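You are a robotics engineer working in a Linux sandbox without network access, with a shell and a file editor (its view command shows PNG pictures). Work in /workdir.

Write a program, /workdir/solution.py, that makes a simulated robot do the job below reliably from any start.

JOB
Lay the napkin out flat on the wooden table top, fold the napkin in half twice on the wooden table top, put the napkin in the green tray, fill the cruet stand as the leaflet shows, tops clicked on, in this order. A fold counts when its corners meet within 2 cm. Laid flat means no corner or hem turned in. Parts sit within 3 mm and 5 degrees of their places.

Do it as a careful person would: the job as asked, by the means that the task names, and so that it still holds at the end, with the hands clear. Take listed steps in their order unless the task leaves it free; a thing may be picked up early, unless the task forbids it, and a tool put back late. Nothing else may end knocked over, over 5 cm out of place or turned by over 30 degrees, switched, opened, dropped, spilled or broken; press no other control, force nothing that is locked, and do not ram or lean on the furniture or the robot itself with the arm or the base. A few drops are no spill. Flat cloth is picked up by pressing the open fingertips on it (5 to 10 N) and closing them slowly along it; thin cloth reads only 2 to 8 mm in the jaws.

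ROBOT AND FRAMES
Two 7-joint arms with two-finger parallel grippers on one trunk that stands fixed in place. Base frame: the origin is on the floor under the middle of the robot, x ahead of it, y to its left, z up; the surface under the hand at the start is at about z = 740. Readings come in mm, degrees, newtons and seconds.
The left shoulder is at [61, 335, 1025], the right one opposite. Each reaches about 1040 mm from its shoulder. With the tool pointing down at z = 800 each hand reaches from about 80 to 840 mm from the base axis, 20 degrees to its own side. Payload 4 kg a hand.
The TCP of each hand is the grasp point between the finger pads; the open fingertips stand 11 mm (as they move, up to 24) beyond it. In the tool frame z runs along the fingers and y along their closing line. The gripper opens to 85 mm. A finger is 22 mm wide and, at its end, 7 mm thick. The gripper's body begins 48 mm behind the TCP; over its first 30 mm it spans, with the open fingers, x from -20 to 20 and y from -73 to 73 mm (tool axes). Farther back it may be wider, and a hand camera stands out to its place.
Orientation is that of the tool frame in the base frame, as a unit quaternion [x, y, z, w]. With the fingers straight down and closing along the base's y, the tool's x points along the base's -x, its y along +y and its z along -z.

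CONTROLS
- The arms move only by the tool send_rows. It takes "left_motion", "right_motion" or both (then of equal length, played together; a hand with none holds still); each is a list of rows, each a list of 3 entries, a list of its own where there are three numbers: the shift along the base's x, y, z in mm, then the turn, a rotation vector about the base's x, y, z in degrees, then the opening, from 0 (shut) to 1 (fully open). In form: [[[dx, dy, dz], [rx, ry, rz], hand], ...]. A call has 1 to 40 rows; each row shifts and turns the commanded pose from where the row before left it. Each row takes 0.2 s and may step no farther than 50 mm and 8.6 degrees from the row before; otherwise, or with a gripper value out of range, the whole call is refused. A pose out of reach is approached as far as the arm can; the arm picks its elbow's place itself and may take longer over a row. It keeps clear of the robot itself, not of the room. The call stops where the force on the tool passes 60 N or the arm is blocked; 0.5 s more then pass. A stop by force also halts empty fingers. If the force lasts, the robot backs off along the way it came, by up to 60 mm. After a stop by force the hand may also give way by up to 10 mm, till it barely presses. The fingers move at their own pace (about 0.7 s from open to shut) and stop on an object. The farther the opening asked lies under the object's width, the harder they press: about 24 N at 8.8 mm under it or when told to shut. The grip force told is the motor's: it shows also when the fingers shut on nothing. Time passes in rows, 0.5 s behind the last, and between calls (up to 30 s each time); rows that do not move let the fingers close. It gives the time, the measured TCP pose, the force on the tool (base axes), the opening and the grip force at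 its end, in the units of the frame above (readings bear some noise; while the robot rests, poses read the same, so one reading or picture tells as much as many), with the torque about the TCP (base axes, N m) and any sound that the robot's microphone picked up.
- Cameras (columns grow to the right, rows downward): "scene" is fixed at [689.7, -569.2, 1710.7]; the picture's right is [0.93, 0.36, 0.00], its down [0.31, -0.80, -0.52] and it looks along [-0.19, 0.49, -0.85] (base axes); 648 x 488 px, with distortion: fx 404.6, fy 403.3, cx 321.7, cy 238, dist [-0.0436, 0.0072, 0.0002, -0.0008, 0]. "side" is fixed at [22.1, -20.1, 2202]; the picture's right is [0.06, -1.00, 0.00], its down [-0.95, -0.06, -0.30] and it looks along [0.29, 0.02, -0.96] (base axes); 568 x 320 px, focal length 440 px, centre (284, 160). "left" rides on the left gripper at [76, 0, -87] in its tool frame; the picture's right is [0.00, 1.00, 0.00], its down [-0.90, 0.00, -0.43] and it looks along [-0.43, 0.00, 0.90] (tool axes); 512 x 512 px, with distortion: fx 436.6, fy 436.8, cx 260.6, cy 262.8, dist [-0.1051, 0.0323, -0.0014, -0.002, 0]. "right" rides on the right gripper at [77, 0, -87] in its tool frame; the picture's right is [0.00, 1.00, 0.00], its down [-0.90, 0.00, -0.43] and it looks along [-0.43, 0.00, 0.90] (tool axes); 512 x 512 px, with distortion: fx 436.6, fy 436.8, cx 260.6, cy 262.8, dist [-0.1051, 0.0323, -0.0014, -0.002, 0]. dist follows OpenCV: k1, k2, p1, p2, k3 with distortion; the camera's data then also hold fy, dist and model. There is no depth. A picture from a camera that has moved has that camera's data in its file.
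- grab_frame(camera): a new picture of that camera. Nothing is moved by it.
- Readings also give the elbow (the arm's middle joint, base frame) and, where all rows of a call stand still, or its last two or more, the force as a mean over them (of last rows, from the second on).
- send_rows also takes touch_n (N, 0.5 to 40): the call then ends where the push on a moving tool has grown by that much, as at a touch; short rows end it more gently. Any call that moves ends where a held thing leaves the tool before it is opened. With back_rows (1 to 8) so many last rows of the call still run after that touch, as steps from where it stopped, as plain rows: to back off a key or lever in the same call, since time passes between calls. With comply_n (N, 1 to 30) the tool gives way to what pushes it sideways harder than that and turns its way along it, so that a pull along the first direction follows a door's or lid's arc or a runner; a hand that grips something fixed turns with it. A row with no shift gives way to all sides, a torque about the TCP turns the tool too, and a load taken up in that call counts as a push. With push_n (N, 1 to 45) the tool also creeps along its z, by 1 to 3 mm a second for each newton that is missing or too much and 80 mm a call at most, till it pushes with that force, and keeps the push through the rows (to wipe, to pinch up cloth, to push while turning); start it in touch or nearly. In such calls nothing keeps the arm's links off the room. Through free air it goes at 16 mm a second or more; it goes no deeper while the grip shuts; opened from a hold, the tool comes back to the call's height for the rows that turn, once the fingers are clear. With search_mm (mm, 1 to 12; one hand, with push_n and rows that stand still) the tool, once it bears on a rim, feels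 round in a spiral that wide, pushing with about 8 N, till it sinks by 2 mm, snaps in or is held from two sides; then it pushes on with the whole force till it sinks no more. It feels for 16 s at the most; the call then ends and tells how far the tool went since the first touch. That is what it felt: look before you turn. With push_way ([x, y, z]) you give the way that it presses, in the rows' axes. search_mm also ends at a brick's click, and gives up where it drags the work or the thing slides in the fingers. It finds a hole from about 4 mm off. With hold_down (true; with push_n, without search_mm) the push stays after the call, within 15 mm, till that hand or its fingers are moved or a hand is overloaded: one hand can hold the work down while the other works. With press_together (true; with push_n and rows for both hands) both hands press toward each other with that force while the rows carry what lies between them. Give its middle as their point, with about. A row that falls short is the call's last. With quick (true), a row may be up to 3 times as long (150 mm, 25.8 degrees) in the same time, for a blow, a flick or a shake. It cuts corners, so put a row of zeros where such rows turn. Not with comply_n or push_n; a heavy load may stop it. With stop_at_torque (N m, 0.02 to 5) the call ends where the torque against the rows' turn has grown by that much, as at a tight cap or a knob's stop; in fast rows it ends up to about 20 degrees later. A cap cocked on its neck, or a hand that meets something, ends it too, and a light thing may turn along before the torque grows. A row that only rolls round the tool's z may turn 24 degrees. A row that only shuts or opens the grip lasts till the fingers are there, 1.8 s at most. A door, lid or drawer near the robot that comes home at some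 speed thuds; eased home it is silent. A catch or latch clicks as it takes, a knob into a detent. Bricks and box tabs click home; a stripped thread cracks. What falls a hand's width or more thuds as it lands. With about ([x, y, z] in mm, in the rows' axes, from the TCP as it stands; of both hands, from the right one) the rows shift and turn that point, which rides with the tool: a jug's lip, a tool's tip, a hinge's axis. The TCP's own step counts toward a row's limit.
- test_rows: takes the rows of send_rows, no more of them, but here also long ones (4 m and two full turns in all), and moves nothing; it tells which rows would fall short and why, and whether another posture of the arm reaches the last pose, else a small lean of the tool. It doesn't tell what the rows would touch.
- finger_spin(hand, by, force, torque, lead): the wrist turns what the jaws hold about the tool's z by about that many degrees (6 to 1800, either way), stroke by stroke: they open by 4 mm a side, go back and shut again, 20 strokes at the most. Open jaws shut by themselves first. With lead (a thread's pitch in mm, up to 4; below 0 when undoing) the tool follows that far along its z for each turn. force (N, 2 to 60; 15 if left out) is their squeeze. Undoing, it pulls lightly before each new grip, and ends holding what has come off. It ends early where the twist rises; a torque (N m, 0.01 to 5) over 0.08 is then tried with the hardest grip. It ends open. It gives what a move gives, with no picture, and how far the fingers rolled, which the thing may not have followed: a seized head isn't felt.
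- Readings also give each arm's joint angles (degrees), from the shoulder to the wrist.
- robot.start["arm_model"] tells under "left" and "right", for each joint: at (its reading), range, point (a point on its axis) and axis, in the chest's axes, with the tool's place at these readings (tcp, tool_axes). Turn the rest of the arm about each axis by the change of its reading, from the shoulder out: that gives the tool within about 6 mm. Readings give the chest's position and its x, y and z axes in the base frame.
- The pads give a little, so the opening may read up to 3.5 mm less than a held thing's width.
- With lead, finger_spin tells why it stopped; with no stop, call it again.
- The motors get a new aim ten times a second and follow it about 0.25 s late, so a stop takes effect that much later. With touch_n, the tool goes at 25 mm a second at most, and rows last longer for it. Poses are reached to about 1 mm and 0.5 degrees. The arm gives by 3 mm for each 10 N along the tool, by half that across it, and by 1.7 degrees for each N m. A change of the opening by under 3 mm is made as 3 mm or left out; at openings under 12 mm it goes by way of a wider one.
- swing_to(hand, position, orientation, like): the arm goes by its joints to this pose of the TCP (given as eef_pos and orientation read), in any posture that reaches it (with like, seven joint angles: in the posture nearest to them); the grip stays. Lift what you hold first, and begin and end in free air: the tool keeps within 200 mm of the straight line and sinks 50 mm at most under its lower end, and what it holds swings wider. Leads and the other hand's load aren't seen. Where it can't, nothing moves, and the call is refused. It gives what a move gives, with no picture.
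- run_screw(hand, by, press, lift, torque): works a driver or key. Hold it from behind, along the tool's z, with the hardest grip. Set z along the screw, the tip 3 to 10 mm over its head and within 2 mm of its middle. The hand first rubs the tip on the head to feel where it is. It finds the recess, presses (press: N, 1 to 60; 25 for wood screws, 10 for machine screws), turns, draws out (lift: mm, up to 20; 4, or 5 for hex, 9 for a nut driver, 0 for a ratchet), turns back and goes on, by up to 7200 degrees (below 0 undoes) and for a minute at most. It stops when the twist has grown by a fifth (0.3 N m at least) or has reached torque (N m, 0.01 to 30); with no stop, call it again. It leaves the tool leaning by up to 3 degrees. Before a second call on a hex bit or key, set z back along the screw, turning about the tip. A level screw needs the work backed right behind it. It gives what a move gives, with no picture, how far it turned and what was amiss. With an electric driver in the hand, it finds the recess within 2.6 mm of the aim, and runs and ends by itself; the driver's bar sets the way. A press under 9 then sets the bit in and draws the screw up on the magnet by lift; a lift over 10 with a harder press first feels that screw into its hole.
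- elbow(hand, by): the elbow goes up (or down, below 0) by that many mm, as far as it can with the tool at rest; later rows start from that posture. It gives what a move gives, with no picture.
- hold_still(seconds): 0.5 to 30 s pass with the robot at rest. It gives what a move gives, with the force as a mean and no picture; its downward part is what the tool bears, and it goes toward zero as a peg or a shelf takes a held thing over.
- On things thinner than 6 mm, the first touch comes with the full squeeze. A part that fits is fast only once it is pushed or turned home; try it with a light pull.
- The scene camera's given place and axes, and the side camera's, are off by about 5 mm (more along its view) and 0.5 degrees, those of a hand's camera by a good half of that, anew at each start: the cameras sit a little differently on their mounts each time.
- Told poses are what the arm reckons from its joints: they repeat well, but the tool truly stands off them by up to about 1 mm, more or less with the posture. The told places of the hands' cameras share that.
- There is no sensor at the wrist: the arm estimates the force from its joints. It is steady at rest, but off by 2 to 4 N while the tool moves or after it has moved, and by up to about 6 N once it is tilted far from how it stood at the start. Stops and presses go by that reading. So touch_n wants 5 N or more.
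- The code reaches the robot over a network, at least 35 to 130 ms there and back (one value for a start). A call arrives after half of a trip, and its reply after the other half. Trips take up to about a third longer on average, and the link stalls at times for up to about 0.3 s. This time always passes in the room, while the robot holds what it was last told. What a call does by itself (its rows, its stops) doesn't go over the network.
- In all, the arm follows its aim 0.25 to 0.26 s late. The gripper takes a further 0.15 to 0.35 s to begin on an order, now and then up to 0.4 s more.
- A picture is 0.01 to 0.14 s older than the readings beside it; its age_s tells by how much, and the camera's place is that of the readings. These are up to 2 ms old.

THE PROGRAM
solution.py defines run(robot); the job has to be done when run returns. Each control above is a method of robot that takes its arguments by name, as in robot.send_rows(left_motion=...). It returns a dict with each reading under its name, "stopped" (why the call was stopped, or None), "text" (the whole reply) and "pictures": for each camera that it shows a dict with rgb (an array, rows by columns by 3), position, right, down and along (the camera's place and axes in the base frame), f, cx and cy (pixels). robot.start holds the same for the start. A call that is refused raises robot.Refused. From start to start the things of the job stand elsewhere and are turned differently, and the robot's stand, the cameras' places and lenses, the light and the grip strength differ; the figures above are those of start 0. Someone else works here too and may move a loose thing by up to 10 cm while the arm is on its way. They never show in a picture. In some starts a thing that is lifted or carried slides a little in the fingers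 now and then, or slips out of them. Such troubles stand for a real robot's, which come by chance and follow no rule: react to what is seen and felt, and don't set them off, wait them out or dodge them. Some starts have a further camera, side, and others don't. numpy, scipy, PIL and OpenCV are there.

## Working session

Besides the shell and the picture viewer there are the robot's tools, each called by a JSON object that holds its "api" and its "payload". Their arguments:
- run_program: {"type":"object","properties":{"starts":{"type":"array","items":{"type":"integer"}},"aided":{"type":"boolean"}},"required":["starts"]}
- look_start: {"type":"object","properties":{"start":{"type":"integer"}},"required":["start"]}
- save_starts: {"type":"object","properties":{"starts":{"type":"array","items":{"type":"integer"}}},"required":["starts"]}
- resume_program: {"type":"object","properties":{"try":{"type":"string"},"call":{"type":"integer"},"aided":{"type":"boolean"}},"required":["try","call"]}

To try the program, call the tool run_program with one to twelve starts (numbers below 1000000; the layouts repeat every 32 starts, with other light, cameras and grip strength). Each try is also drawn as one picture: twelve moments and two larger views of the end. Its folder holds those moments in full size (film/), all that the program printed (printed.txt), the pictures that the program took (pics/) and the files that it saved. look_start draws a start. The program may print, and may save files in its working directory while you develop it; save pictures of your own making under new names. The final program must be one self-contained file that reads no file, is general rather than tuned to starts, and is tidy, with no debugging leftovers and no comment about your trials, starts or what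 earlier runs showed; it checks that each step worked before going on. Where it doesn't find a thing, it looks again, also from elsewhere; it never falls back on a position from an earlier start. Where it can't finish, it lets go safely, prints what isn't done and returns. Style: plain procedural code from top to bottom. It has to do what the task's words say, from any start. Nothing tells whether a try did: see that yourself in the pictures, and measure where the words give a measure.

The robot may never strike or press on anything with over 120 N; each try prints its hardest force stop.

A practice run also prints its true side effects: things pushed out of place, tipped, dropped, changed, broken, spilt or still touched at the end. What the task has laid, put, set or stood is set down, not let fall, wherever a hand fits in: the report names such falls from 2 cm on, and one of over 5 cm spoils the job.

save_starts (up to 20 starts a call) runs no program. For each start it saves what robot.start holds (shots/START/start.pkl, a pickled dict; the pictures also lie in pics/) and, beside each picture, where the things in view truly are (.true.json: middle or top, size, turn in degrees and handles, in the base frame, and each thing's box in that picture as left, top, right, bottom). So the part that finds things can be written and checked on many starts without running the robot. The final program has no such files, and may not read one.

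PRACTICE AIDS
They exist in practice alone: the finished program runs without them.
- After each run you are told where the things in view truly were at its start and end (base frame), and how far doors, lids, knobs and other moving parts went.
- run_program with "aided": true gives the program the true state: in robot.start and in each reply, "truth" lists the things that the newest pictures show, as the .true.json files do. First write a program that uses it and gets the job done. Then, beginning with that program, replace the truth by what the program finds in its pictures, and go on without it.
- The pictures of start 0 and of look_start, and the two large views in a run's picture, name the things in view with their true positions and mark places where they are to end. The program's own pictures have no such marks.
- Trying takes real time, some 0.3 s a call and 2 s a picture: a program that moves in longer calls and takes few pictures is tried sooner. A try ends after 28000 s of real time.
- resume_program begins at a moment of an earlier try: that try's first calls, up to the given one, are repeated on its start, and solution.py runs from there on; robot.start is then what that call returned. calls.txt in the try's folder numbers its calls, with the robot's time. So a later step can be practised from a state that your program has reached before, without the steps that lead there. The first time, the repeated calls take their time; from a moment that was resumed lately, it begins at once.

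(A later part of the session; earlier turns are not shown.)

View /workdir/view/a.png

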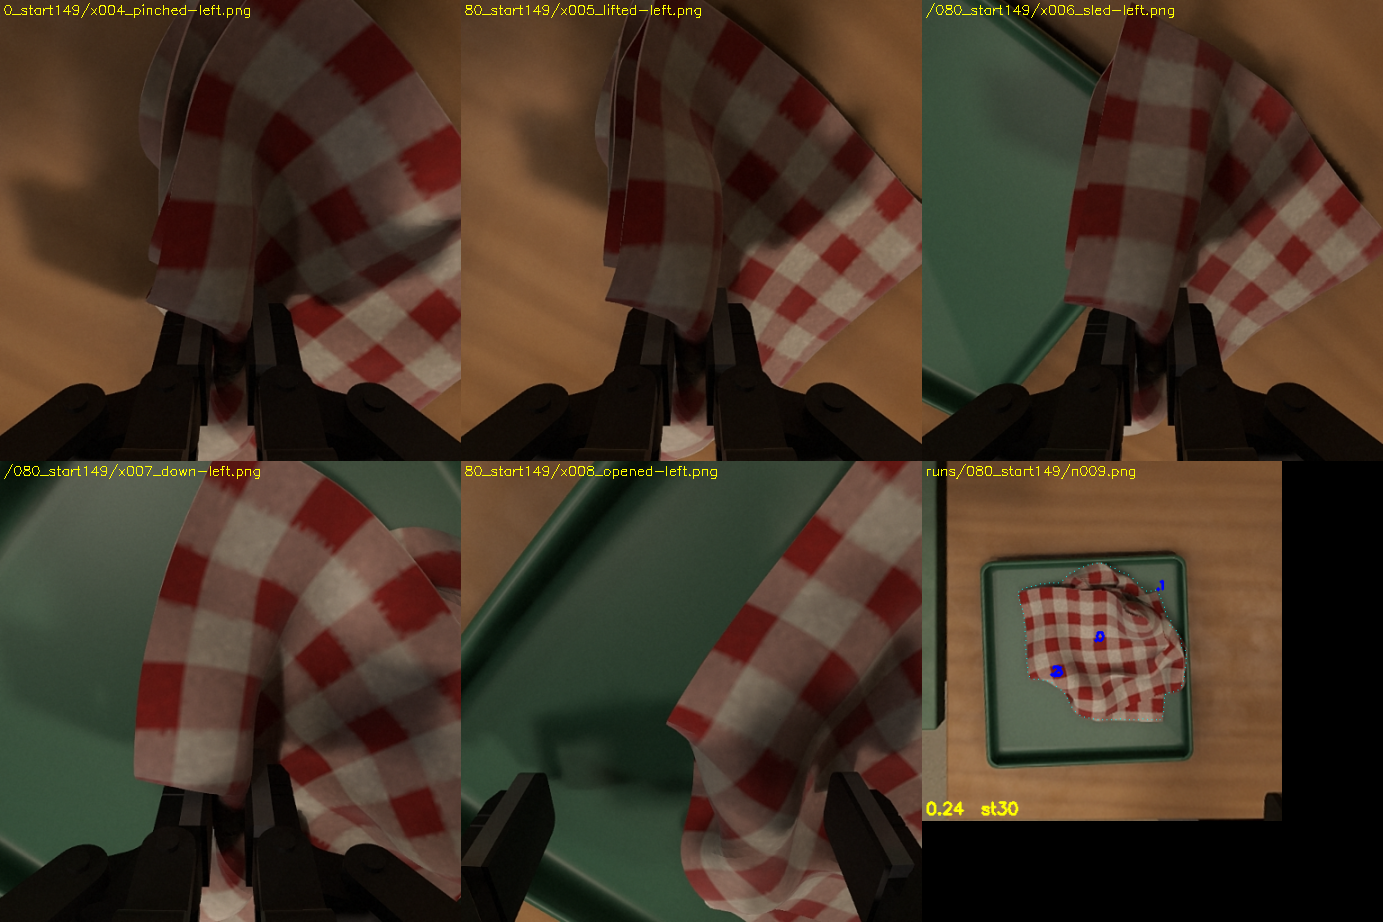

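```bash
cd /workdir; wc -l dev/p*.py; cat dev/p7_napkin.py
```

```text
   260 dev/p0_core.py
   134 dev/p1_look.py
   154 dev/p2_room.py
   228 dev/p3_find.py
   193 dev/p4_survey.py
   384 dev/p5_parts.py
   134 dev/p6_cloth.py
   617 dev/p7_napkin.py
    35 dev/p8_job.py
    11 dev/p9_run.py
  2150 total


# ---------------------------------------------------------------- handling the napkin

SIDE = {"left": 1, "right": -1}
FINGERS = 24.0
# Where the fingers pinch a corner: along the hem between the hands, and in from it.
CORNER_PINCH = [37.0, 15.0]
PINCH_WIDTH = 44
# How the shut fingertips run to open a corner that is turned under: out from its hinge, and up from the table.
ROLL_BACK = [(13, 2.4), (-1, 2.4), (-8, 11), (-17, 18), (-31, 17), (-39, 11)]
WIPE_OUT = [(-63, 32), (-83, 32), (-88, 3.4), (13, 3.4)]
# The corners of a fold have to lie closer together than this, as the outline shows them.
CORNERS_MEET = 18.0
# How the flap's hinge runs to the hem when the strip's end is stood up, and the least that the jaws read on two layers.
FLAP_ANGLE, TWO_LAYERS = 60.0, 1.4
# The heading, from the tray's own, along which the napkin is drawn in: near the tray's diagonal, but clear of the leaflet.
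TRAY_APPROACH = 122.0
MOST_PASSES, MOST_FOLDS = 20, 8


def near_edge():
    return state["board"]["foot"][0] + TABLE_MIDDLE[0] - TABLE_SIZE[0] / 2


def far_edge(y):
    """How far from the robot the spread napkin can lie before it meets the leaflet."""
    x, far_hem = 900.0, np.array([(0, y + side * NAPKIN / 2, TABLE) for side in (1, -1)])
    while local(state["leaflet"], far_hem + [x, 0, 0])[:, 0].max() > 0:
        x -= 4
    return x


def work_middle():
    """The middle of the free strip between the board, the tray, the leaflet and the table's near edge."""
    board, tray = state["board"]["foot"], state["tray"]
    tray_side = tray["foot"][1] - TRAY[0] / np.sqrt(2) * np.cos(np.radians(abs(wrap(tray["yaw"], 90)) - 45))
    y = (board[1] + BOARD[1] / 2 + tray_side) / 2
    return np.array([min(max(470.0, near_edge() + NAPKIN / 2 + 55), far_edge(y) - NAPKIN / 2 - 40), y])


def see_napkin(place, z=TABLE + 1):
    """The whole napkin as the left camera sees it from above; it is searched for if it is not at the place."""
    if distance(position("right"), REST["right"]) > 5:
        rest("right")
    elsewhere = [work_middle() + offset for offset in ((0, 0), (0, 300), (0, -200))]
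    for _ in range(7):
        picture = view_from("left", place - [45, 0], 520, 0.0)
        shape = napkin_shape([picture], place, z)
        if shape is None:
            place = elsewhere[0]
            elsewhere = elsewhere[1:] + [place]
            continue
        shape["picture"] = picture
        middle = (shape["outline"].min(0) + shape["outline"].max(0)) / 2
        around = np.c_[shape["outline"], 0 * shape["outline"][:, 0] + z][:, None] + np.mgrid[-9:10:18, -9:10:18, :1].reshape(3, -1).T
        if distance(middle, place) < 25 or distance(middle, place) < 90 and sample(picture["clear"], project(picture, around)).min() > 0.5:
            return shape
        place = middle
    raise Unfinished("the napkin was not found")


def tip_pose(hand, tip, yaw, pitch=0.0, roll=0.0, fingers=FINGERS):
    """The pose with the fingertips' lowest edge at a point, leaning as much more as the arm's reach asks."""
    way = outward = direction(bearing(hand, tip))
    if abs(direction(yaw) @ outward) > 0.6 and tip[2] < TABLE + 40:
        way = direction(yaw)
    elif tip[0] < 420 and tip[2] > TABLE + 120 and distance(tip, SHOULDER[hand]) < 520:
        way = direction(0)
    for more in sorted(range(-48, 49, 2), key=abs) + [0]:
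        axes = tool_axes(yaw, direction(yaw) * pitch + direction(yaw + 90) * roll + way * more)
        point = tip - axes[:, 2] * fingers + UP * 11 * abs(axes[2, 0])
        if wrist_in_range(hand, point, axes):
            break
    return point, axes


def fingertips(hand):
    return position(hand) + orientation(hand)[:, 2] * FINGERS


def pair_at(middle, z, angle, span, turns, fingers=FINGERS):
    """Poses of both hands, `span` apart on a line that runs toward the left one; turns are (yaw off the line, pitch, roll)."""
    return {hand: tip_pose(hand, at_height(middle + direction(angle) * SIDE[hand] * span / 2, z),
                           angle + turns[hand][0], *turns[hand][1:], fingers=fingers) for hand in turns}


def gap_between(poses, width):
    balls = hand_balls(width)
    left, right = (poses[hand][0] + balls[:, :3] @ poses[hand][1].T for hand in HANDS)
    return float((np.linalg.norm(left[:, None] - right, axis=2) - balls[:, 3] - balls[:, 3:]).min())


def strain(hand, pose, width):
    """How awkward a pose is for an arm: its lean, its wrist's turn and how near it comes to things."""
    yaw, lean = yaw_and_lean(pose[1])
    swing = abs(wrap(yaw - bearing(hand, pose[0])))
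    return (np.linalg.norm(lean) / 12 + max(swing - 130, 0) ** 2 / 150 + max(5 - hand_room([pose], width), 0)
            + 50 * (not wrist_in_range(hand, *pose)))


def plan_pair(stages, span, yaws, width, roll=0.0):
    """The least awkward turns for both hands through stages (middle, z, angle), the first of them on the cloth, and their cost."""
    options = {hand: [] for hand in HANDS}
    for hand in HANDS:
        for yaw in yaws[hand]:
            for pitch in range(-24, 25, 6):
                turns = (yaw, pitch, roll * np.sin(np.radians(yaw + 90)))
                poses = [pair_at(*stage, span, {hand: turns})[hand] for stage in stages]
                askew = abs(poses[0][1][2, 1]) * 57 - abs(roll)
                cost = np.mean([strain(hand, pose, width * (pose is poses[0])) for pose in poses]) + abs(askew)
                options[hand].append((cost, turns, poses))
    plans = [(left[0] + right[0] + max(38 - min(gap_between(dict(zip(HANDS, poses)), width) for poses in zip(left[2], right[2])), 0) / 4,
              {"left": left[1], "right": right[1]}) for left in options["left"] for right in options["right"]]
    return min(plans, key=lambda plan: plan[0])


def come_over(poses, width, height):
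    """Brings the hands to a height over poses, round each other and the things. False if the arms cannot get there."""
    over = {hand: (point + UP * height, axes) for hand, (point, axes) in poses.items()}
    ways = []
    for hand in poses:
        state["grip"][hand] = width
        raise_elbow(hand)
    for level, aside in ((0, 0), (910, 0), (910, 70), (910, 150), (980, 150), (980, 240)):
        stops = [{hand: eased(hand, at_height(point + [0, SIDE[hand] * aside, 0], max(point[2], level)), axes)
                  for hand, (point, axes) in ends.items()}
                 for ends in ({hand: (position(hand), orientation(hand)) for hand in poses}, over)]
        paths = route(stops + [over], 42)
        room = min(hand_room(path, width) for path in paths.values())
        if len(poses) == 2:
            room = min(room, *(gap_between(dict(zip(paths, both)), width) - 30 for both in zip(*paths.values())))
        ways.append((-min(room, 12) // 3, len(ways), paths))
    for _, _, paths in sorted(ways):
        if in_reach({hand: paths[hand] + [poses[hand]] for hand in poses}):
            return not follow(paths)
    return False


def holding(hands=HANDS):
    return all(opening(hand) > 0.7 for hand in hands)


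def clear_off(hands=HANDS):
    """Opens the fingers a little and lifts them off the cloth."""
    set_grip(hands, [12, 24])
    follow(path_to({hand: eased(hand, position(hand) + UP * 90, orientation(hand)) for hand in hands}, 25))


def slide_fingers(ways, widths, force):
    """Takes pressed fingers through openings while each hand moves its way by half of the change, so one finger stays put."""
    start = state["grip"][next(iter(ways))]
    steps = np.abs(np.diff([start, *widths])) / 2
    state["grip"].update({hand: float(widths[-1]) for hand in ways})
    send({f"{hand}_motion": [[[*(way * step).tolist(), 0.0], [0.0, 0.0, 0.0], float(width) / FULL_OPENING]
                             for step, width in zip(steps, widths)] for hand, way in ways.items()}, push_n=force)


def pinch_up(poses, width, way=np.zeros(2), force=8):
    """Presses the open fingertips on the cloth under them and closes them along it."""
    hands = list(poses)
    follow(path_to({hand: (point - axes[:, 2] * 6, axes) for hand, (point, axes) in poses.items()}, 8), touch_n=12)
    set_grip(hands, [width] * (force - 1), push_n=force)
    slide_fingers({hand: way for hand in hands}, np.linspace(width, 0, 6)[1:], force - 1)
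    shift(hands, UP * 12, 10)


def pinch(poses, width, way=np.zeros(2)):
    """Pinches the cloth at the poses, wider where it slides out. True if each hand then holds it; if not, all have let go."""
    if not come_over(poses, width, 50):
        return False
    pinch_up(poses, width, way)
    missed = {hand: pose for hand, pose in poses.items() if not holding([hand])}
    if missed:
        set_grip(missed, [width + 10])
        pinch_up(missed, width + 10, way)
    held = holding(poses)
    if not held:
        clear_off(list(poses))
    return held


def lay_down(start, end, floor, hang, angle, span, turns):
    """Lowers hanging cloth along a curve that brushes its hem back on the table and keeps it drawn out behind the hands."""
    shares = np.linspace(0, 1, int(distance(start, end) / 13))
    heights = floor + 6 + hang * (1 - shares ** 1.6) + 24 * np.maximum(1 - shares / 0.2, 0) ** 2
    stops = [pair_at(start + (end - start) * share, z, angle, span, turns) for share, z in zip(shares, heights)]
    follow(route(stops[:1], 20))
    if follow(route(stops[1:])):
        follow(route(stops[-1:], 15), touch_n=15)


def laying_line(way):
    """Where the hands begin and end as they lay the napkin down away from the robot (1) or toward it (-1)."""
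    x, y = work_middle()
    end = x + NAPKIN / 2 - CORNER_PINCH[1] if way > 0 else max(near_edge() + 34, 245)
    start = max(end - 390, 235) if way > 0 else min(end + 390, far_edge(y) - 8)
    return np.array([start, y]), np.array([end, y])


def hold_at(shape, point, along, inward, worth, red=None):
    """A place to pinch along a hem. It is worth less on a fold or where the cloth stands up: layers that are pinched together cling."""
    patch = point + np.mgrid[-30:31:4, -13:-2:5].reshape(2, -1).T @ np.array([along, inward])
    worth -= 1.6 * max(0.85 - hem_match(shape["picture"], point - inward * CORNER_PINCH[1], along, inward), 0)
    return {"point": point, "along": along, "inward": inward, "red": red, "worth": worth - np.clip(0.04 * (bulge(shape, patch) - 4), 0, 0.3)}


def possible_holds(shape):
    """Corners and stretches of the outline, each as held for the hem that leaves it anticlockwise and for the one that leaves clockwise."""
    holds, line = [], shape["outline"]
    for corner in true_corners(shape):
        hems = [corner["hems"], corner["hems"][::-1]]
        least = min(hem_match(shape["picture"], corner["point"] + 24 * along, along, inward) for along, inward in hems)
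        if corner["score"] > 0.27:
            worth = 0.75 + min(corner["score"], 0.6) / 2 - max(0.75 - least, 0)
            holds.append([hold_at(shape, corner["point"] + CORNER_PINCH @ axes, *axes, worth, red)
                          for axes, red in zip(hems, (corner["red"], corner["red"][::-1]))])
    for behind, point, ahead in zip(*(np.roll(line, step, axis=0)[::16] for step in (28, 0, -28))):
        along, middle = unit(ahead - behind), (ahead + behind) / 2
        inward = direction(heading(along) + 90)
        holds.append([hold_at(shape, (middle + point) / 2 + inward * CORNER_PINCH[1], sense * along, inward, 0.6 - distance(point, middle) / 40)
                      for sense in (1, -1)])
    return holds


def fetch_napkin(shape):
    """Lifts the napkin with one hand off whatever it lies on and lays it lengthwise in the free strip."""
    ways = []
    for hold, _ in possible_holds(shape):
        on_tray = np.abs(local(state["tray"], at_height(hold["point"], 0))[:2]).max() < TRAY[0] / 2
        tip, worth = at_height(hold["point"], floor_at(hold["point"]) + 5 * on_tray), hold["worth"] + 0.08 * state["random"].normal()
        for hand in HANDS:
            for way in (1, -1):
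                yaw = heading(-way * hold["inward"])
                ways.append((strain(hand, tip_pose(hand, tip, yaw), PINCH_WIDTH) + (hand == "right") - 15 * worth, hand, tip, yaw, way))
    _, hand, tip, yaw, way = min(ways, key=lambda entry: entry[0])
    if hand == "right":
        rest("left")
    if pinch({hand: tip_pose(hand, tip, yaw)}, PINCH_WIDTH):
        turns, (start, end) = {hand: (0.0, 0.0, 0.0)}, laying_line(way)
        lifted = tip[:2] + (shape["cells"].mean(0) - tip[:2]) * 0.6
        follow(route([{hand: tip_pose(hand, at_height(lifted, TABLE + 370), yaw)}, pair_at(start, TABLE + 370, 0, 0, turns)], 35))
        lay_down(start, end, TABLE + 10, 335, 0, 0, turns)
        clear_off([hand])


def share_a_hem(first, second):
    """Whether two holds are corners whose stripes tell that one hem runs between them."""
    return bool(first["red"] and second["red"]) and first["red"][0] == second["red"][0] and first["red"][1] != second["red"][1]


def ways_to_hold(shape):
    """Pairs of places to lift the napkin by, with their worth: best are two of its corners that share a hem."""
    holds, ways = possible_holds(shape), []
    for first, _ in holds:
        for _, second in holds:
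            between = second["point"] - first["point"]
            if 135 < np.linalg.norm(between) < NAPKIN - 40:
                facing = (first["along"] - second["along"]) @ unit(between) / 2
                worth = first["worth"] + second["worth"] + (0.3 + open_share(shape) ** 2) * facing + np.linalg.norm(between) / 600
                ways.append((worth + 0.35 * share_a_hem(first, second), first, second))
    return ways


def plan_spreading(left, right):
    """How the hands pinch at two places and which way they then draw the napkin out, and the cost of it."""
    between = left["point"] - right["point"]
    plan = {"middle": (left["point"] + right["point"]) / 2, "angle": heading(between), "span": np.linalg.norm(between), "off": {},
            "holds": {"left": left, "right": right}}
    yaws, bulk = {}, 0.0
    for hand, hold in zip(HANDS, (left, right)):
        swing = wrap(heading(hold["along"]) + SIDE[hand] * 90 - bearing(hand, hold["point"]))
        plan["off"][hand] = np.clip(swing, -135, 135) - swing
        yaws[hand] = [bearing(hand, hold["point"]) + np.clip(swing, -135, 135) - plan["angle"]]
        bulk += hold["inward"] @ direction(heading(hold["along"]) + SIDE[hand] * 90)
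    plan["way"] = 1 if bulk < -0.5 else -1
    plan["z"] = max(floor_at(left["point"]), floor_at(right["point"]))
    cost, plan["turns"] = plan_pair([(plan["middle"], plan["z"], plan["angle"])], plan["span"], yaws, PINCH_WIDTH)
    crossed = max(abs(wrap(plan["angle"] - 90)) - 95, 0)
    return cost + sum(map(abs, plan["off"].values())) / 12 + crossed / 8 + 2 * (plan["way"] < 0), plan
< truncated lines 293-347 >
...d((cost + crossed / 8, turned, turns))
    return min(plans, key=lambda plan: plan[0])


def smooth(shape, share, width):
    """Draws ridges out with the fingertips of both hands, on each line at a share of the sides where the napkin lies too narrow."""
    corners, line, pulls = as_rectangle(shape)[0], shape["outline"], 0
    for turns, place in ((0, share), (0, 1 - share), (1, share), (1, 1 - share)):
        first, second, third, fourth = np.roll(corners, turns, axis=0)
        start, end = first + (second - first) * place, fourth + (third - fourth) * place
        middle, way = (start + end) / 2, unit(end - start)
        frame = np.array([way, [-way[1], way[0]]])
        along, aside = ((line - middle) @ frame.T).T
        ends = [np.mean([along[np.argmin(np.abs(aside - finger) + 999 * (along * sense < 0))] for finger in (-width / 2, width / 2)])
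                for sense in (1, -1)]
        span, middle = ends[0] - ends[1], middle + way * sum(ends) / 2
        under = [middle + (np.mgrid[-3:4:3, -4:5:4].reshape(2, -1).T + [sense * (span / 2 - 7), finger]) @ frame
                 for sense in (1, -1) for finger in (-width / 2 - 3, width / 2 + 3)]
        if span > NAPKIN - 7 or max(bulge(shape, patch, 50) for patch in under) > 8:
            continue
        inset = width / 15
        _, ((_, _, angle),), hands = both_ways([(middle, TABLE, heading(way))], span - 2 * inset, (0, 180), width)
        over, on = (pair_at(middle, TABLE + up, angle, span - 2 * (inset + more), hands, fingertip_reach(width)) for up, more in ((20, 7), (4, 0)))
        if come_over(over, width, 25):
            follow(route([over, on], 10))
            set_grip(HANDS, [width] * 4, push_n=6)
            step = at_height(direction(angle), 0) * (NAPKIN + 4 - span) / 10
            follow({hand: [(position(hand) + SIDE[hand] * step * count, orientation(hand)) for count in range(1, 6)] for hand in HANDS}, push_n=5)
            shift(HANDS, UP * 45, 25)
            pulls += 1
    return pulls


def smooth_middle(shape):
    return smooth(shape, 0.3, FULL_OPENING)


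def smooth_hems(shape):
    return smooth(shape, 0.055, 14.0)


def turn_out(shape):
    """Opens the corners that are turned under: the shut fingers roll each one back till its tip springs free, then wipe it outward."""
    corners, tries = as_rectangle(shape)[0], 0
    for corner in corners:
        hinge = shape["outline"][np.argmin(np.linalg.norm(shape["outline"] - corner, axis=1))]
        outward = unit(unit(corner - hinge) + unit(corner - corners.mean(0)))
        if distance(hinge, corner) < 10.5 or bulge(shape, hinge - outward * 8 + np.mgrid[-4:5:2, -4:5:2].reshape(2, -1).T, 50) < 4:
            continue
        ways = []
        for hand in HANDS:
            for yaw in heading(outward) + np.array([90, -90]):
                poses = [tip_pose(hand, at_height(hinge + outward * out, TABLE + up), yaw) for out, up in ROLL_BACK + WIPE_OUT]
                poses = [{hand: (point + UP * 7 * abs(axes[2, 1]), axes)} for point, axes in poses]
                ways.append((np.mean([strain(hand, pose[hand], 0) for pose in poses]) + (hand == "right") / 4, hand, poses))
        _, hand, poses = min(ways, key=lambda way: way[0])
        rest(HANDS[hand == "left"])
        if come_over(poses[0], 0, 35):
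            follow(route(poses[:1], 10), touch_n=10)
            follow(route(poses[1:len(ROLL_BACK)], 3.5))
            follow(route(poses[len(ROLL_BACK):], 7))
            withdraw(hand, 50)
            tries += 1
    return tries


def on_free_wood(shape):
    line = np.c_[shape["outline"], np.zeros(len(shape["outline"])) + TABLE]
    return board_distance(line[:, :2]).min() > -5 and room_at(line).min() > -5


def lay_flat():
    """Works on the napkin until it lies flat on the wood. Each time that it has been spread, its small faults are tried in turn."""
    passes, misses, remedies = 0, 0, []
    while passes < MOST_PASSES:
        shape = see_napkin(work_middle())
        add_relief(shape, view_aslant("left", shape["picture"]))
        _, sides, stray = as_rectangle(shape)
        if sides.min() > NAPKIN - 50 and stray < 35:
            flat = open_share(shape) > 0.955 and nothing_turned_in(shape) and on_free_wood(shape)
            while remedies and (flat and remedies[0] is turn_out or not remedies[0](shape)):
                remedies.pop(0)
            if remedies:
                remedies.pop(0)
                continue
            if flat:
                return shape
        passes, remedies = passes + 1, [smooth_middle, turn_out, smooth_hems, turn_out, smooth_middle, smooth_hems]
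        plan = misses < 3 and not in_tray(shape) and choose_holds(shape, 0.04 * min(passes - 1, 4) + 0.12 * misses)
        if plan:
            misses = 0 if spread(plan) else misses + 1
        else:
            fetch_napkin(shape)
            misses = 0
    raise Unfinished("the napkin could not be laid flat")


def folded_to(shape, length, width):
    """Whether the napkin's outline has the size that even layers give."""
    _, sides, stray = as_rectangle(shape)
    excess = np.sort(sides) - [width, width, length, length]
    return stray < 15 and excess.min() > -16 and excess.max() < 14


def corners_meet(shape, loose=0):
    """Whether the twice folded napkin has its corners together. Those that lie apart jut from the outline as steps."""
    corners = np.roll(as_rectangle(shape)[0], -loose, axis=0)
    line = shape["outline"][np.linalg.norm(shape["outline"] - corners[0], axis=1) < 60]
    steps = line[np.argmax(line @ direction(heading(corners[0] - corners[2]) + np.array([-31, 31])), axis=0)] if len(line) else corners[:2]
    return folded_to(shape, NAPKIN / 2, NAPKIN / 2) and distance(*steps) < CORNERS_MEET


def leaning(hand, tip, yaw, lean):
    """The pose with the fingertips at a point and as much of a lean as the arm's reach allows."""
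    for share in np.linspace(1, 0, 13):
        axes = tool_axes(yaw, lean * share)
        if wrist_in_range(hand, tip - axes[:, 2] * FINGERS, axes):
            return tip - axes[:, 2] * FINGERS, axes
    return tip_pose(hand, tip, yaw)


def fold_first(shape):
    """Lifts the flat napkin by its midline and lays it down toward the left, so that the halves lie on each other.

    The left hand keeps hold of the crease's far end. Returns the strip's corners and that hand's pitch on the cloth, or None.
    """
    middle, corners = work_middle(), as_rectangle(shape)[0]
    far, near = (hem_middle(shape["picture"], *corners[pair]) for pair in ([1, 2], [3, 0]))
    centre, span, angle = (far + near) / 2, distance(far, near) - 32, heading(far - near)
    start, end = middle - [0, 145], middle + [0, 120]
    stages = [(centre, TABLE, angle), (start, TABLE + 165, 0), (end, TABLE, 0)]
    _, turns = plan_pair(stages, span, {"left": (0,), "right": (0, 180)}, 38)
    if not pinch(pair_at(*stages[0], span, turns), 38):
        return None
    pitch = yaw_and_lean(orientation("left"))[1] @ direction(angle)
    follow(route([pair_at(centre - [0, 30], TABLE + 170, angle, span, turns)], 20))
    lay_down(start, end, TABLE, 135, 0, span * 1.02, turns)
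    set_grip(["right"], [12, 24])
    follow(route([{"right": (position("right") + UP * 35, orientation("right"))},
                  {"right": tip_pose("right", at_height(middle - [60, 130], TABLE + 200), 0)}], 30))
    strip = napkin_shape([view_from("right", middle - [70, 40], 470, 0.0)], middle + [0, 60])
    if strip and holding(["left"]):
        strip["outline"] = strip["outline"][np.linalg.norm(strip["outline"] - fingertips("left")[:2], axis=1) > 45]
        corners, sides, _ = as_rectangle(strip)
        if np.abs(sides - [NAPKIN, NAPKIN / 2] * 2).max() < 14:
            return corners, pitch
    clear_off(["left"])
    return None


def take_loose_corners(angle, pitch):
    """The left hand stands the strip's far end up as a flap, and the right hand takes both of its loose corners by their faces."""
    hinge, outward, held = direction(angle + 180 - FLAP_ANGLE), direction(angle + 90 - FLAP_ANGLE), fingertips("left")[:2]
    yaw, height = angle - FLAP_ANGLE, 97.0
    foot = held - outward * height
    stops = [{"left": leaning("left", at_height(foot + outward * height * direction(90 * share)[0], TABLE + 6 + height * direction(90 * share)[1]),
                              angle - FLAP_ANGLE * share, -hinge * (FLAP_ANGLE + pitch) * share)} for share in (1 / 3, 2 / 3, 1)]
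    flap = stops[-1]["left"][1] @ turn([0, -pitch, 0])
    point, axes = leaning("right", at_height(foot, TABLE + 6 + height) + flap @ [-10, -8, 122], yaw, hinge * 25)
    state["grip"]["right"] = 60
    if travel("right", *eased("right", point - axes[:, 2] * 70 + UP * 40, axes)):
        return False
    follow(route(stops, 15))
    for deeper in (0, 8):
        follow(route([{"right": (point + axes[:, 2] * depth, axes)} for depth in (-50, deeper)], 15))
        set_grip(["right"], [40, 20, 10, 0, 0])
        if opening("right") > TWO_LAYERS:
            return True
        set_grip(["right"], [60])
    return False


def fold_second(corners, pitch):
    """Carries the strip's far end over to its near end, along a line that neither drags the lower half nor rolls the crease."""
    angle = heading(corners[1] - corners[0])
    along, across = direction(angle), direction(angle + 90)
    if take_loose_corners(angle, pitch):
        span = np.linalg.norm(fingertips("left") - fingertips("right")) - 2
        stops = []
        for far, z, yaw, outward, back in ((150, 138, -90, 58, 0), (90, 78, -130, 50, 18), (25, 17, -165, 38, 35), (10, 11, -170, 35, 35)):
            right = at_height(corners[0] + along * far + across * 15, TABLE + z)
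            stops.append({"left": leaning("left", right + at_height(across * span - along * 3, 0), angle + yaw, -across * outward),
                          "right": leaning("right", right, angle - 90, along * back + across * outward / 6)})
        follow(route(stops, 16))
    set_grip(HANDS, [8, 14])
    follow(path_to({hand: (position(hand) - orientation(hand)[:, 2] * 35, orientation(hand)) for hand in HANDS}, 10))
    clear_off()
    for hand in HANDS:
        rest(hand)
    return see_napkin(corners[0] + (along + across) * NAPKIN / 4)


def locate_tray():
    """Fixes the tray's place from above; it is looked for from farther off if it is not where it was."""
    for away, reach in ((490, 30), (600, 150), (660, 150)):
        near = state["tray"]["foot"][:2]
        tray = find_patch([view_from("left", near, away, 0.0)], "tray", TRAY, TABLE + TRAY[2] - 2, near, reach, range(-45, 45, 5))
        if tray["score"] > 0.45:
            state["tray"] = tray
            return
    raise Unfinished("the tray was not found")


def slide_pressed(place, goal, yaw, width):
    """Slides cloth along the table under the left hand's pressing fingertips, which turn from a yaw to none."""
    start, end = (tip_pose("left", at_height(xy, TABLE + 14), angle, fingers=fingertip_reach(width)) for xy, angle in ((place, yaw), (goal, 0)))
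    if come_over({"left": start}, width, 30):
        move("left", *start, speed=10)
        set_grip(["left"], [width] * 6, push_n=5)
        move("left", at_height(end[0], position("left")[2]), end[1], speed=12, push_n=5)
        shift(["left"], UP * 60, 25)


def slide_to_tray(shape):
    """Slides the folded napkin until its closed corner points into the tray."""
    corners, ahead = as_rectangle(shape)[0], wrap(state["tray"]["yaw"], 90) + TRAY_APPROACH
    goal, angle = state["tray"]["foot"][:2] - direction(ahead) * 275, ahead - heading(corners[2] - corners[0])
    while room_at(at_height(goal + direction(ahead - 90) * NAPKIN / 2.8, TABLE), ["tray"]) < 15:
        goal[0] -= 5
    slide_pressed(corners.mean(0), goal, -angle, FULL_OPENING)
    return see_napkin(goal)


def put_in_tray(shape):
    """Takes the closed corner with one finger on the napkin and one beyond it, and draws it in straight and low over the rim."""
    corners, middle, square = as_rectangle(shape)[0], state["tray"]["foot"][:2], wrap(state["tray"]["yaw"], 90)
    closed = min(corners, key=lambda corner: distance(corner, middle))
    ahead, width, inset = heading(closed - corners.mean(0)), 60, 50
    start, end = closed - direction(ahead) * inset, middle + direction(square + 137) * 76
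    pose = tip_pose("left", at_height(start + direction(ahead) * width / 2, TABLE + 2), ahead - 90, 0, -3, fingertip_reach(width))
    if not pinch({"left": pose}, width, -direction(ahead)):
        return see_napkin(corners.mean(0))
    follow(route([{"left": leaning("left", at_height(start + (end - start) * share, TABLE + z), ahead + (square + 131 - ahead) * share - 90,
                                   -direction(ahead) * back)}
                  for share, z, back in ((0.06, 45, 12), (0.2, 58, 20), (0.45, 58, 20), (0.7, 55, 20), (1, 14, 20))], 14))
    set_grip(["left"], [13, 25, 37, 37])
    withdraw("left", 80)
    return see_napkin(middle, TABLE + 9)


def in_tray(shape):
    line = np.c_[shape["outline"], np.zeros(len(shape["outline"]))]
    return np.abs(local(state["tray"], line)[:, :2]).max() < TRAY[0] / 2 - 6


def uncover_stand():
    """Draws the napkin off the stand, if it lies on it, by a flat place far from it."""
    for _ in range(4):
        shape = see_napkin(work_middle() - [0, 60])
        cells = np.c_[shape["cells"], np.zeros(len(shape["cells"]))]
        if "stand" in state and (np.abs(local(state["stand"], cells)[:, :2]).max(1) < STAND[0] / 2).sum() < 120:
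            return
        add_relief(shape, view_aslant("left", shape["picture"]))
        stand = state.get("stand", state["board"])["foot"][:2]
        hold = max((hold for pair in possible_holds(shape) for hold in pair),
                   key=lambda hold: hold["worth"] + distance(hold["point"], stand) / 300 + min(room_at(at_height(hold["point"], TABLE)), 45) / 30)
        goals = hold["point"] + np.outer(np.arange(10, 120, 10), unit(hold["point"] - stand))
        free = np.cumprod([hand_room([tip_pose("left", at_height(goal, TABLE), 0)], 14, ["stand"]) > 12 for goal in goals])
        slide_pressed(hold["point"], goals[max(free.sum() - 1, 0)], 0, 14)
        if "stand" not in state:
            rest("left")
            survey()
    rest("left")
    survey(["stand"])


def do_napkin():
    """A fold whose corners do not meet is shaken out and made anew."""
    for _ in range(MOST_FOLDS):
        strip = fold_first(lay_flat())
        if not strip:
            continue
        shape = fold_second(*strip)
        if not corners_meet(shape):
            continue
        locate_tray()
        shape = slide_to_tray(see_napkin(shape["cells"].mean(0)))
        for _ in range(3):
            if distance(shape["cells"].mean(0), state["tray"]["foot"]) > TRAY[0]:
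                shape = put_in_tray(shape)
        if in_tray(shape) and corners_meet(shape, 1):
            return
    raise Unfinished("the napkin could not be folded neatly and put in the tray")
```

```bash
cd /workdir; cat dev/p0_core.py dev/p8_job.py dev/p9_run.py
```

```text
import cv2
import numpy as np
from scipy import ndimage, optimize
from scipy.spatial.transform import Rotation

# All lengths are in mm and all angles in degrees, in the base frame.
HANDS = ("left", "right")
SHOULDER = {"left": np.array([61.0, 335.0, 1025.0]), "right": np.array([61.0, -335.0, 1025.0])}
UP = np.array([0.0, 0.0, 1.0])
FULL_OPENING = 85.0
CAMERA_IN_TOOL = np.array([76.5, 0.0, -87.0])
CAMERA_PITCH = 25.4
UPPER_ARM, FOREARM, TOOL_LENGTH = 420.8, 314.3, 310.0
ARM_REACH = (258.0, 716.0)

# What the program knows: the robot, its last reply, the grips asked for and all that was seen.
state = {}


class Unfinished(Exception):
    """A step of the job could not be done."""


class Lost(Exception):
    """The hand missed a thing, or no longer has it."""


# ---------------------------------------------------------------- geometry

def unit(vector):
    vector = np.asarray(vector, float)
    return vector / max(np.linalg.norm(vector), 1e-9)


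def heading(vector):
    return np.degrees(np.arctan2(vector[1], vector[0]))


def direction(angle):
    return np.array([np.cos(np.radians(angle)), np.sin(np.radians(angle))])


def wrap(angle, period=360.0):
    return (angle + period / 2) % period - period / 2


def at_height(xy, z):
    return np.array([xy[0], xy[1], z], float)


def distance(a, b):
    return float(np.linalg.norm(np.asarray(a)[:2] - np.asarray(b)[:2]))


def turn(rotation_vector):
    return Rotation.from_rotvec(rotation_vector, degrees=True).as_matrix()


def turn_between(first, second):
    return Rotation.from_matrix(second @ first.T).as_rotvec(degrees=True)


def tool_axes(yaw, lean=(0.0, 0.0)):
    """Fingers down with the camera on the side `yaw`, then tipped so that they point along `lean`."""
    return turn([lean[1], -lean[0], 0.0]) @ turn([0.0, 0.0, yaw]) @ np.diag([1.0, -1.0, -1.0])


def yaw_and_lean(axes):
    lean = unit(axes[:2, 2]) * np.degrees(np.arccos(np.clip(-axes[2, 2], -1, 1)))
    return heading(turn([-lean[1], lean[0], 0.0]) @ axes[:, 0]), lean


def bearing(hand, point):
    """The yaw at which the wrist is in the middle of its range."""
    return heading(np.asarray(point)[:2] - SHOULDER[hand][:2])


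def arm_shape(hand, point, axes):
    """The wrist's distance from the shoulder, and how far the upper arm leans out with the elbow at its highest."""
    wrist = point - TOOL_LENGTH * axes[:, 2] - SHOULDER[hand]
    reach = np.linalg.norm(wrist)
    spread = np.arccos(min((UPPER_ARM ** 2 + reach ** 2 - FOREARM ** 2) / (2 * UPPER_ARM * reach), 1.0))
    return reach, np.degrees(np.arccos(wrist[2] / reach) - spread)


def wrist_in_range(hand, point, axes, slack=0.0):
    """The upper arm has to stay leaning out: upright, it lets the shoulder wind round to its end stop."""
    reach, leaning = arm_shape(hand, point, axes)
    return ARM_REACH[0] - slack < reach < ARM_REACH[1] + slack and leaning > 10 - slack / 2


def comfortable(hand, point, axes):
    """Whether a pose lies well within the range of the arm and of its wrist's turn and bend."""
    wrist, leaning = point - TOOL_LENGTH * axes[:, 2] - SHOULDER[hand], direction(arm_shape(hand, point, axes)[1])
    forearm = unit(wrist - UPPER_ARM * at_height(unit(wrist[:2]) * leaning[1], leaning[0]))
    return (wrist_in_range(hand, point, axes) and abs(wrap(yaw_and_lean(axes)[0] - bearing(hand, point))) <= 135
            and forearm @ axes[:, 2] > direction(108)[0])


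def eased(hand, point, axes):
    """The pose with the fingers leaning as much farther out or in as the arm's reach asks."""
    outward = direction(bearing(hand, point))
    for angle in sorted(range(-45, 60, 3), key=abs):
        leaning = turn([outward[1] * angle, -outward[0] * angle, 0.0]) @ axes
        if wrist_in_range(hand, point, leaning):
            return point, leaning
    return point, axes


# ---------------------------------------------------------------- motion

def reading(hand, name):
    return np.array(state["reply"][f"{hand}_{name}"], float)


def position(hand):
    return reading(hand, "eef_pos")


def orientation(hand):
    return Rotation.from_quat(reading(hand, "orientation")).as_matrix()


def opening(hand):
    return float(reading(hand, "opening"))


def wound_yaw(hand):
    """The hand's yaw, with the full turn that its wrist stands in."""
    model = state["robot"].start["arm_model"][hand]
    sense = -np.sign(np.dot(model["axis"][6], model["tool_axes"][2]))
    rough = sense * reading(hand, "joint angles")[[4, 6]].sum() + bearing(hand, position(hand))
    return rough + wrap(yaw_and_lean(orientation(hand))[0] - rough)


def posture(hand, point, axes):
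    """A pose as six numbers that can be blended without passing the wrist's end stop."""
    yaw, lean = yaw_and_lean(axes)
    return np.r_[point, bearing(hand, point) + wrap(yaw - bearing(hand, point)), lean]


def route(stops, speed=45.0, origin=None):
    """Poses along straight lines through stops {hand: (point, axes)}, from an origin or from where the hands are."""
    here = {hand: posture(hand, *origin[hand]) if origin else
            np.r_[position(hand), wound_yaw(hand), yaw_and_lean(orientation(hand))[1]] for hand in stops[0]}
    paths = {hand: [] for hand in here}
    turn_rate = min(8.0, speed / 3 + 1)
    for stop in stops:
        steps = {hand: posture(hand, *pose) - here[hand] for hand, pose in stop.items()}
        count = int(max(max(np.linalg.norm(step[:3]) / speed, np.linalg.norm(step[3:]) / turn_rate)
                        for step in steps.values())) + 1
        for hand, step in steps.items():
            values = here[hand] + np.outer(np.arange(1, count + 1) / count, step)
            paths[hand] += [(value[:3], tool_axes(value[3], value[4:])) for value in values]
            here[hand] = values[-1]
    return paths


def path_to(goals, speed=45.0):
    return route([goals], speed)


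def rows_along(paths):
    motions = {}
    for hand, path in paths.items():
        poses = [(position(hand), orientation(hand))] + list(path)
        motions[f"{hand}_motion"] = [
            [(b[0] - a[0]).tolist(), turn_between(a[1], b[1]).tolist(), state["grip"][hand] / FULL_OPENING]
            for a, b in zip(poses, poses[1:])]
    return motions


def send(motions, **options):
    """Plays rows of any number; returns why they were stopped, or None."""
    for first in range(0, len(next(iter(motions.values()))), 40):
        part = {name: rows[first:first + 40] for name, rows in motions.items()}
        state["reply"] = state["robot"].send_rows(**part, **options)
        state["clicks"] += any(line.startswith("heard") and "snap" in line for line in state["reply"]["text"].splitlines())
        if state["reply"]["stopped"]:
            break
    return state["reply"]["stopped"]


def follow(paths, **options):
    return send(rows_along(paths), **options)


def move(hand, point, axes=None, speed=45.0, **options):
    axes = orientation(hand) if axes is None else axes
    return follow(path_to({hand: (np.asarray(point, float), axes)}, speed), **options)


def shift(hands, step, speed=45.0, **options):
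    return follow(path_to({hand: (position(hand) + step, orientation(hand)) for hand in hands}, speed), **options)


def stands_at(hand, point, axes):
    return np.linalg.norm(position(hand) - point) < 4 and np.linalg.norm(turn_between(orientation(hand), axes)) < 3


def raise_elbow(hand, droop=45.0):
    """Brings the elbow back up where it has sunk to one side."""
    highest = SHOULDER[hand][2] + UPPER_ARM * np.cos(np.radians(arm_shape(hand, position(hand), orientation(hand))[1]))
    if highest - reading(hand, "elbow")[2] > droop:
        state["reply"] = state["robot"].elbow(hand=hand, by=float(highest - reading(hand, "elbow")[2]))


def in_reach(paths):
    sparse = {hand: path[::-(len(path) // 40 + 1)][::-1] for hand, path in paths.items()}
    motions = rows_along(sparse)
    return "fall short" not in state["robot"].test_rows(**motions)["text"]


def set_grip(hands, widths, **options):
    """Takes the fingers through the given openings while the hands stand still."""
    still = [0.0, 0.0, 0.0]
    rows = [[still, still, float(width) / FULL_OPENING] for width in widths]
    state["grip"].update({hand: float(widths[-1]) for hand in hands})
    return send({f"{hand}_motion": rows for hand in hands}, **options)


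def fingertip_reach(width):
    """How far the fingertips stand beyond the TCP at an opening."""
    return float(np.interp(width, [0, 20, 35, 50, 65, 75, 85], [24.4, 24.2, 23.3, 21.5, 18.5, 15.4, 11.0]))


# ---------------------------------------------------------------- cameras

def project(picture, points):
    """Pixel places of points."""
    offset = np.asarray(points, float) - picture["position"]
    depth = np.maximum(offset @ picture["along"], 1.0)
    x = np.clip(offset @ picture["right"] / depth, -1.2, 1.2)
    y = np.clip(offset @ picture["down"] / depth, -1.2, 1.2)
    k1, k2, p1, p2, k3 = picture.get("dist", np.zeros(5))
    r = x * x + y * y
    scale = 1 + r * (k1 + r * (k2 + r * k3))
    return np.stack([picture["cx"] + picture["f"] * (x * scale + 2 * p1 * x * y + p2 * (r + 2 * x * x)),
                     picture["cy"] + picture.get("fy", picture["f"]) * (y * scale + p1 * (r + 2 * y * y) + 2 * p2 * x * y)], -1)


def sight_lines(picture, pixels):
    """Unit vectors from the camera through pixels."""
    matrix = np.array([[picture["f"], 0, picture["cx"]], [0, picture.get("fy", picture["f"]), picture["cy"]], [0, 0, 1]])
    flat = cv2.undistortPoints(np.asarray(pixels, float).reshape(-1, 1, 2), matrix,
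                               np.asarray(picture.get("dist", np.zeros(5)), float)).reshape(-1, 2)
    lines = np.outer(flat[:, 0], picture["right"]) + np.outer(flat[:, 1], picture["down"]) + picture["along"]
    return lines / np.linalg.norm(lines, axis=1, keepdims=True)


def on_level(picture, pixels, z):
    """Where the sight lines through pixels meet the level z."""
    lines = sight_lines(picture, pixels)
    return picture["position"] + lines * ((z - picture["position"][2]) / lines[:, 2:])


def looking_down(camera_point, yaw=0.0, lean=(0.0, 0.0)):
    """The hand's pose that puts its camera at a point, looking down but for `lean`."""
    axes = turn([lean[1], -lean[0], 0.0]) @ tool_axes(yaw, direction(yaw) * CAMERA_PITCH)
    return camera_point - axes @ CAMERA_IN_TOOL, axes


# ---------------------------------------------------------------- the job

def clear_work_area():
    """Moves the bottles and the stand out of the strip where the napkin is to be spread."""
    if "stand" not in state:
        uncover_stand()
        rest("left")
    for name in KINDS:
        persist(park_part, name)
    uncover_stand()
    rest("left")
    persist(park_stand)


def let_go_safely():
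    """Sets down whatever the hands still hold and lifts them."""
    for hand in HANDS:
        if state["grip"][hand] == 0:
            shift([hand], UP * (TABLE + 15 - position(hand)[2]), 8, touch_n=7)
            set_grip([hand], [min(opening(hand) + 24, FULL_OPENING)])
            withdraw(hand, 70)
    state.pop("held", None)


def attempt(what, step, *arguments):
    """Takes a step of the job; where it fails, lets go and tells what is not done."""
    try:
        step(*arguments)
    except (Unfinished, state["robot"].Refused) as reason:
        print(f"Not done: {what} ({reason})")
        let_go_safely()
        return False
    return True


def run(robot):
    state.update(robot=robot, reply=robot.start, grip=dict.fromkeys(HANDS, FULL_OPENING), cameras={}, placed=[], clicks=0,
                 random=np.random.default_rng(0))
    if attempt("any of the job", first_look):
        attempt("clearing a place for the napkin", clear_work_area)
        attempt("the napkin", do_napkin)
        attempt("the cruet stand", fill_stand)
        for hand in HANDS:
            rest(hand)
```

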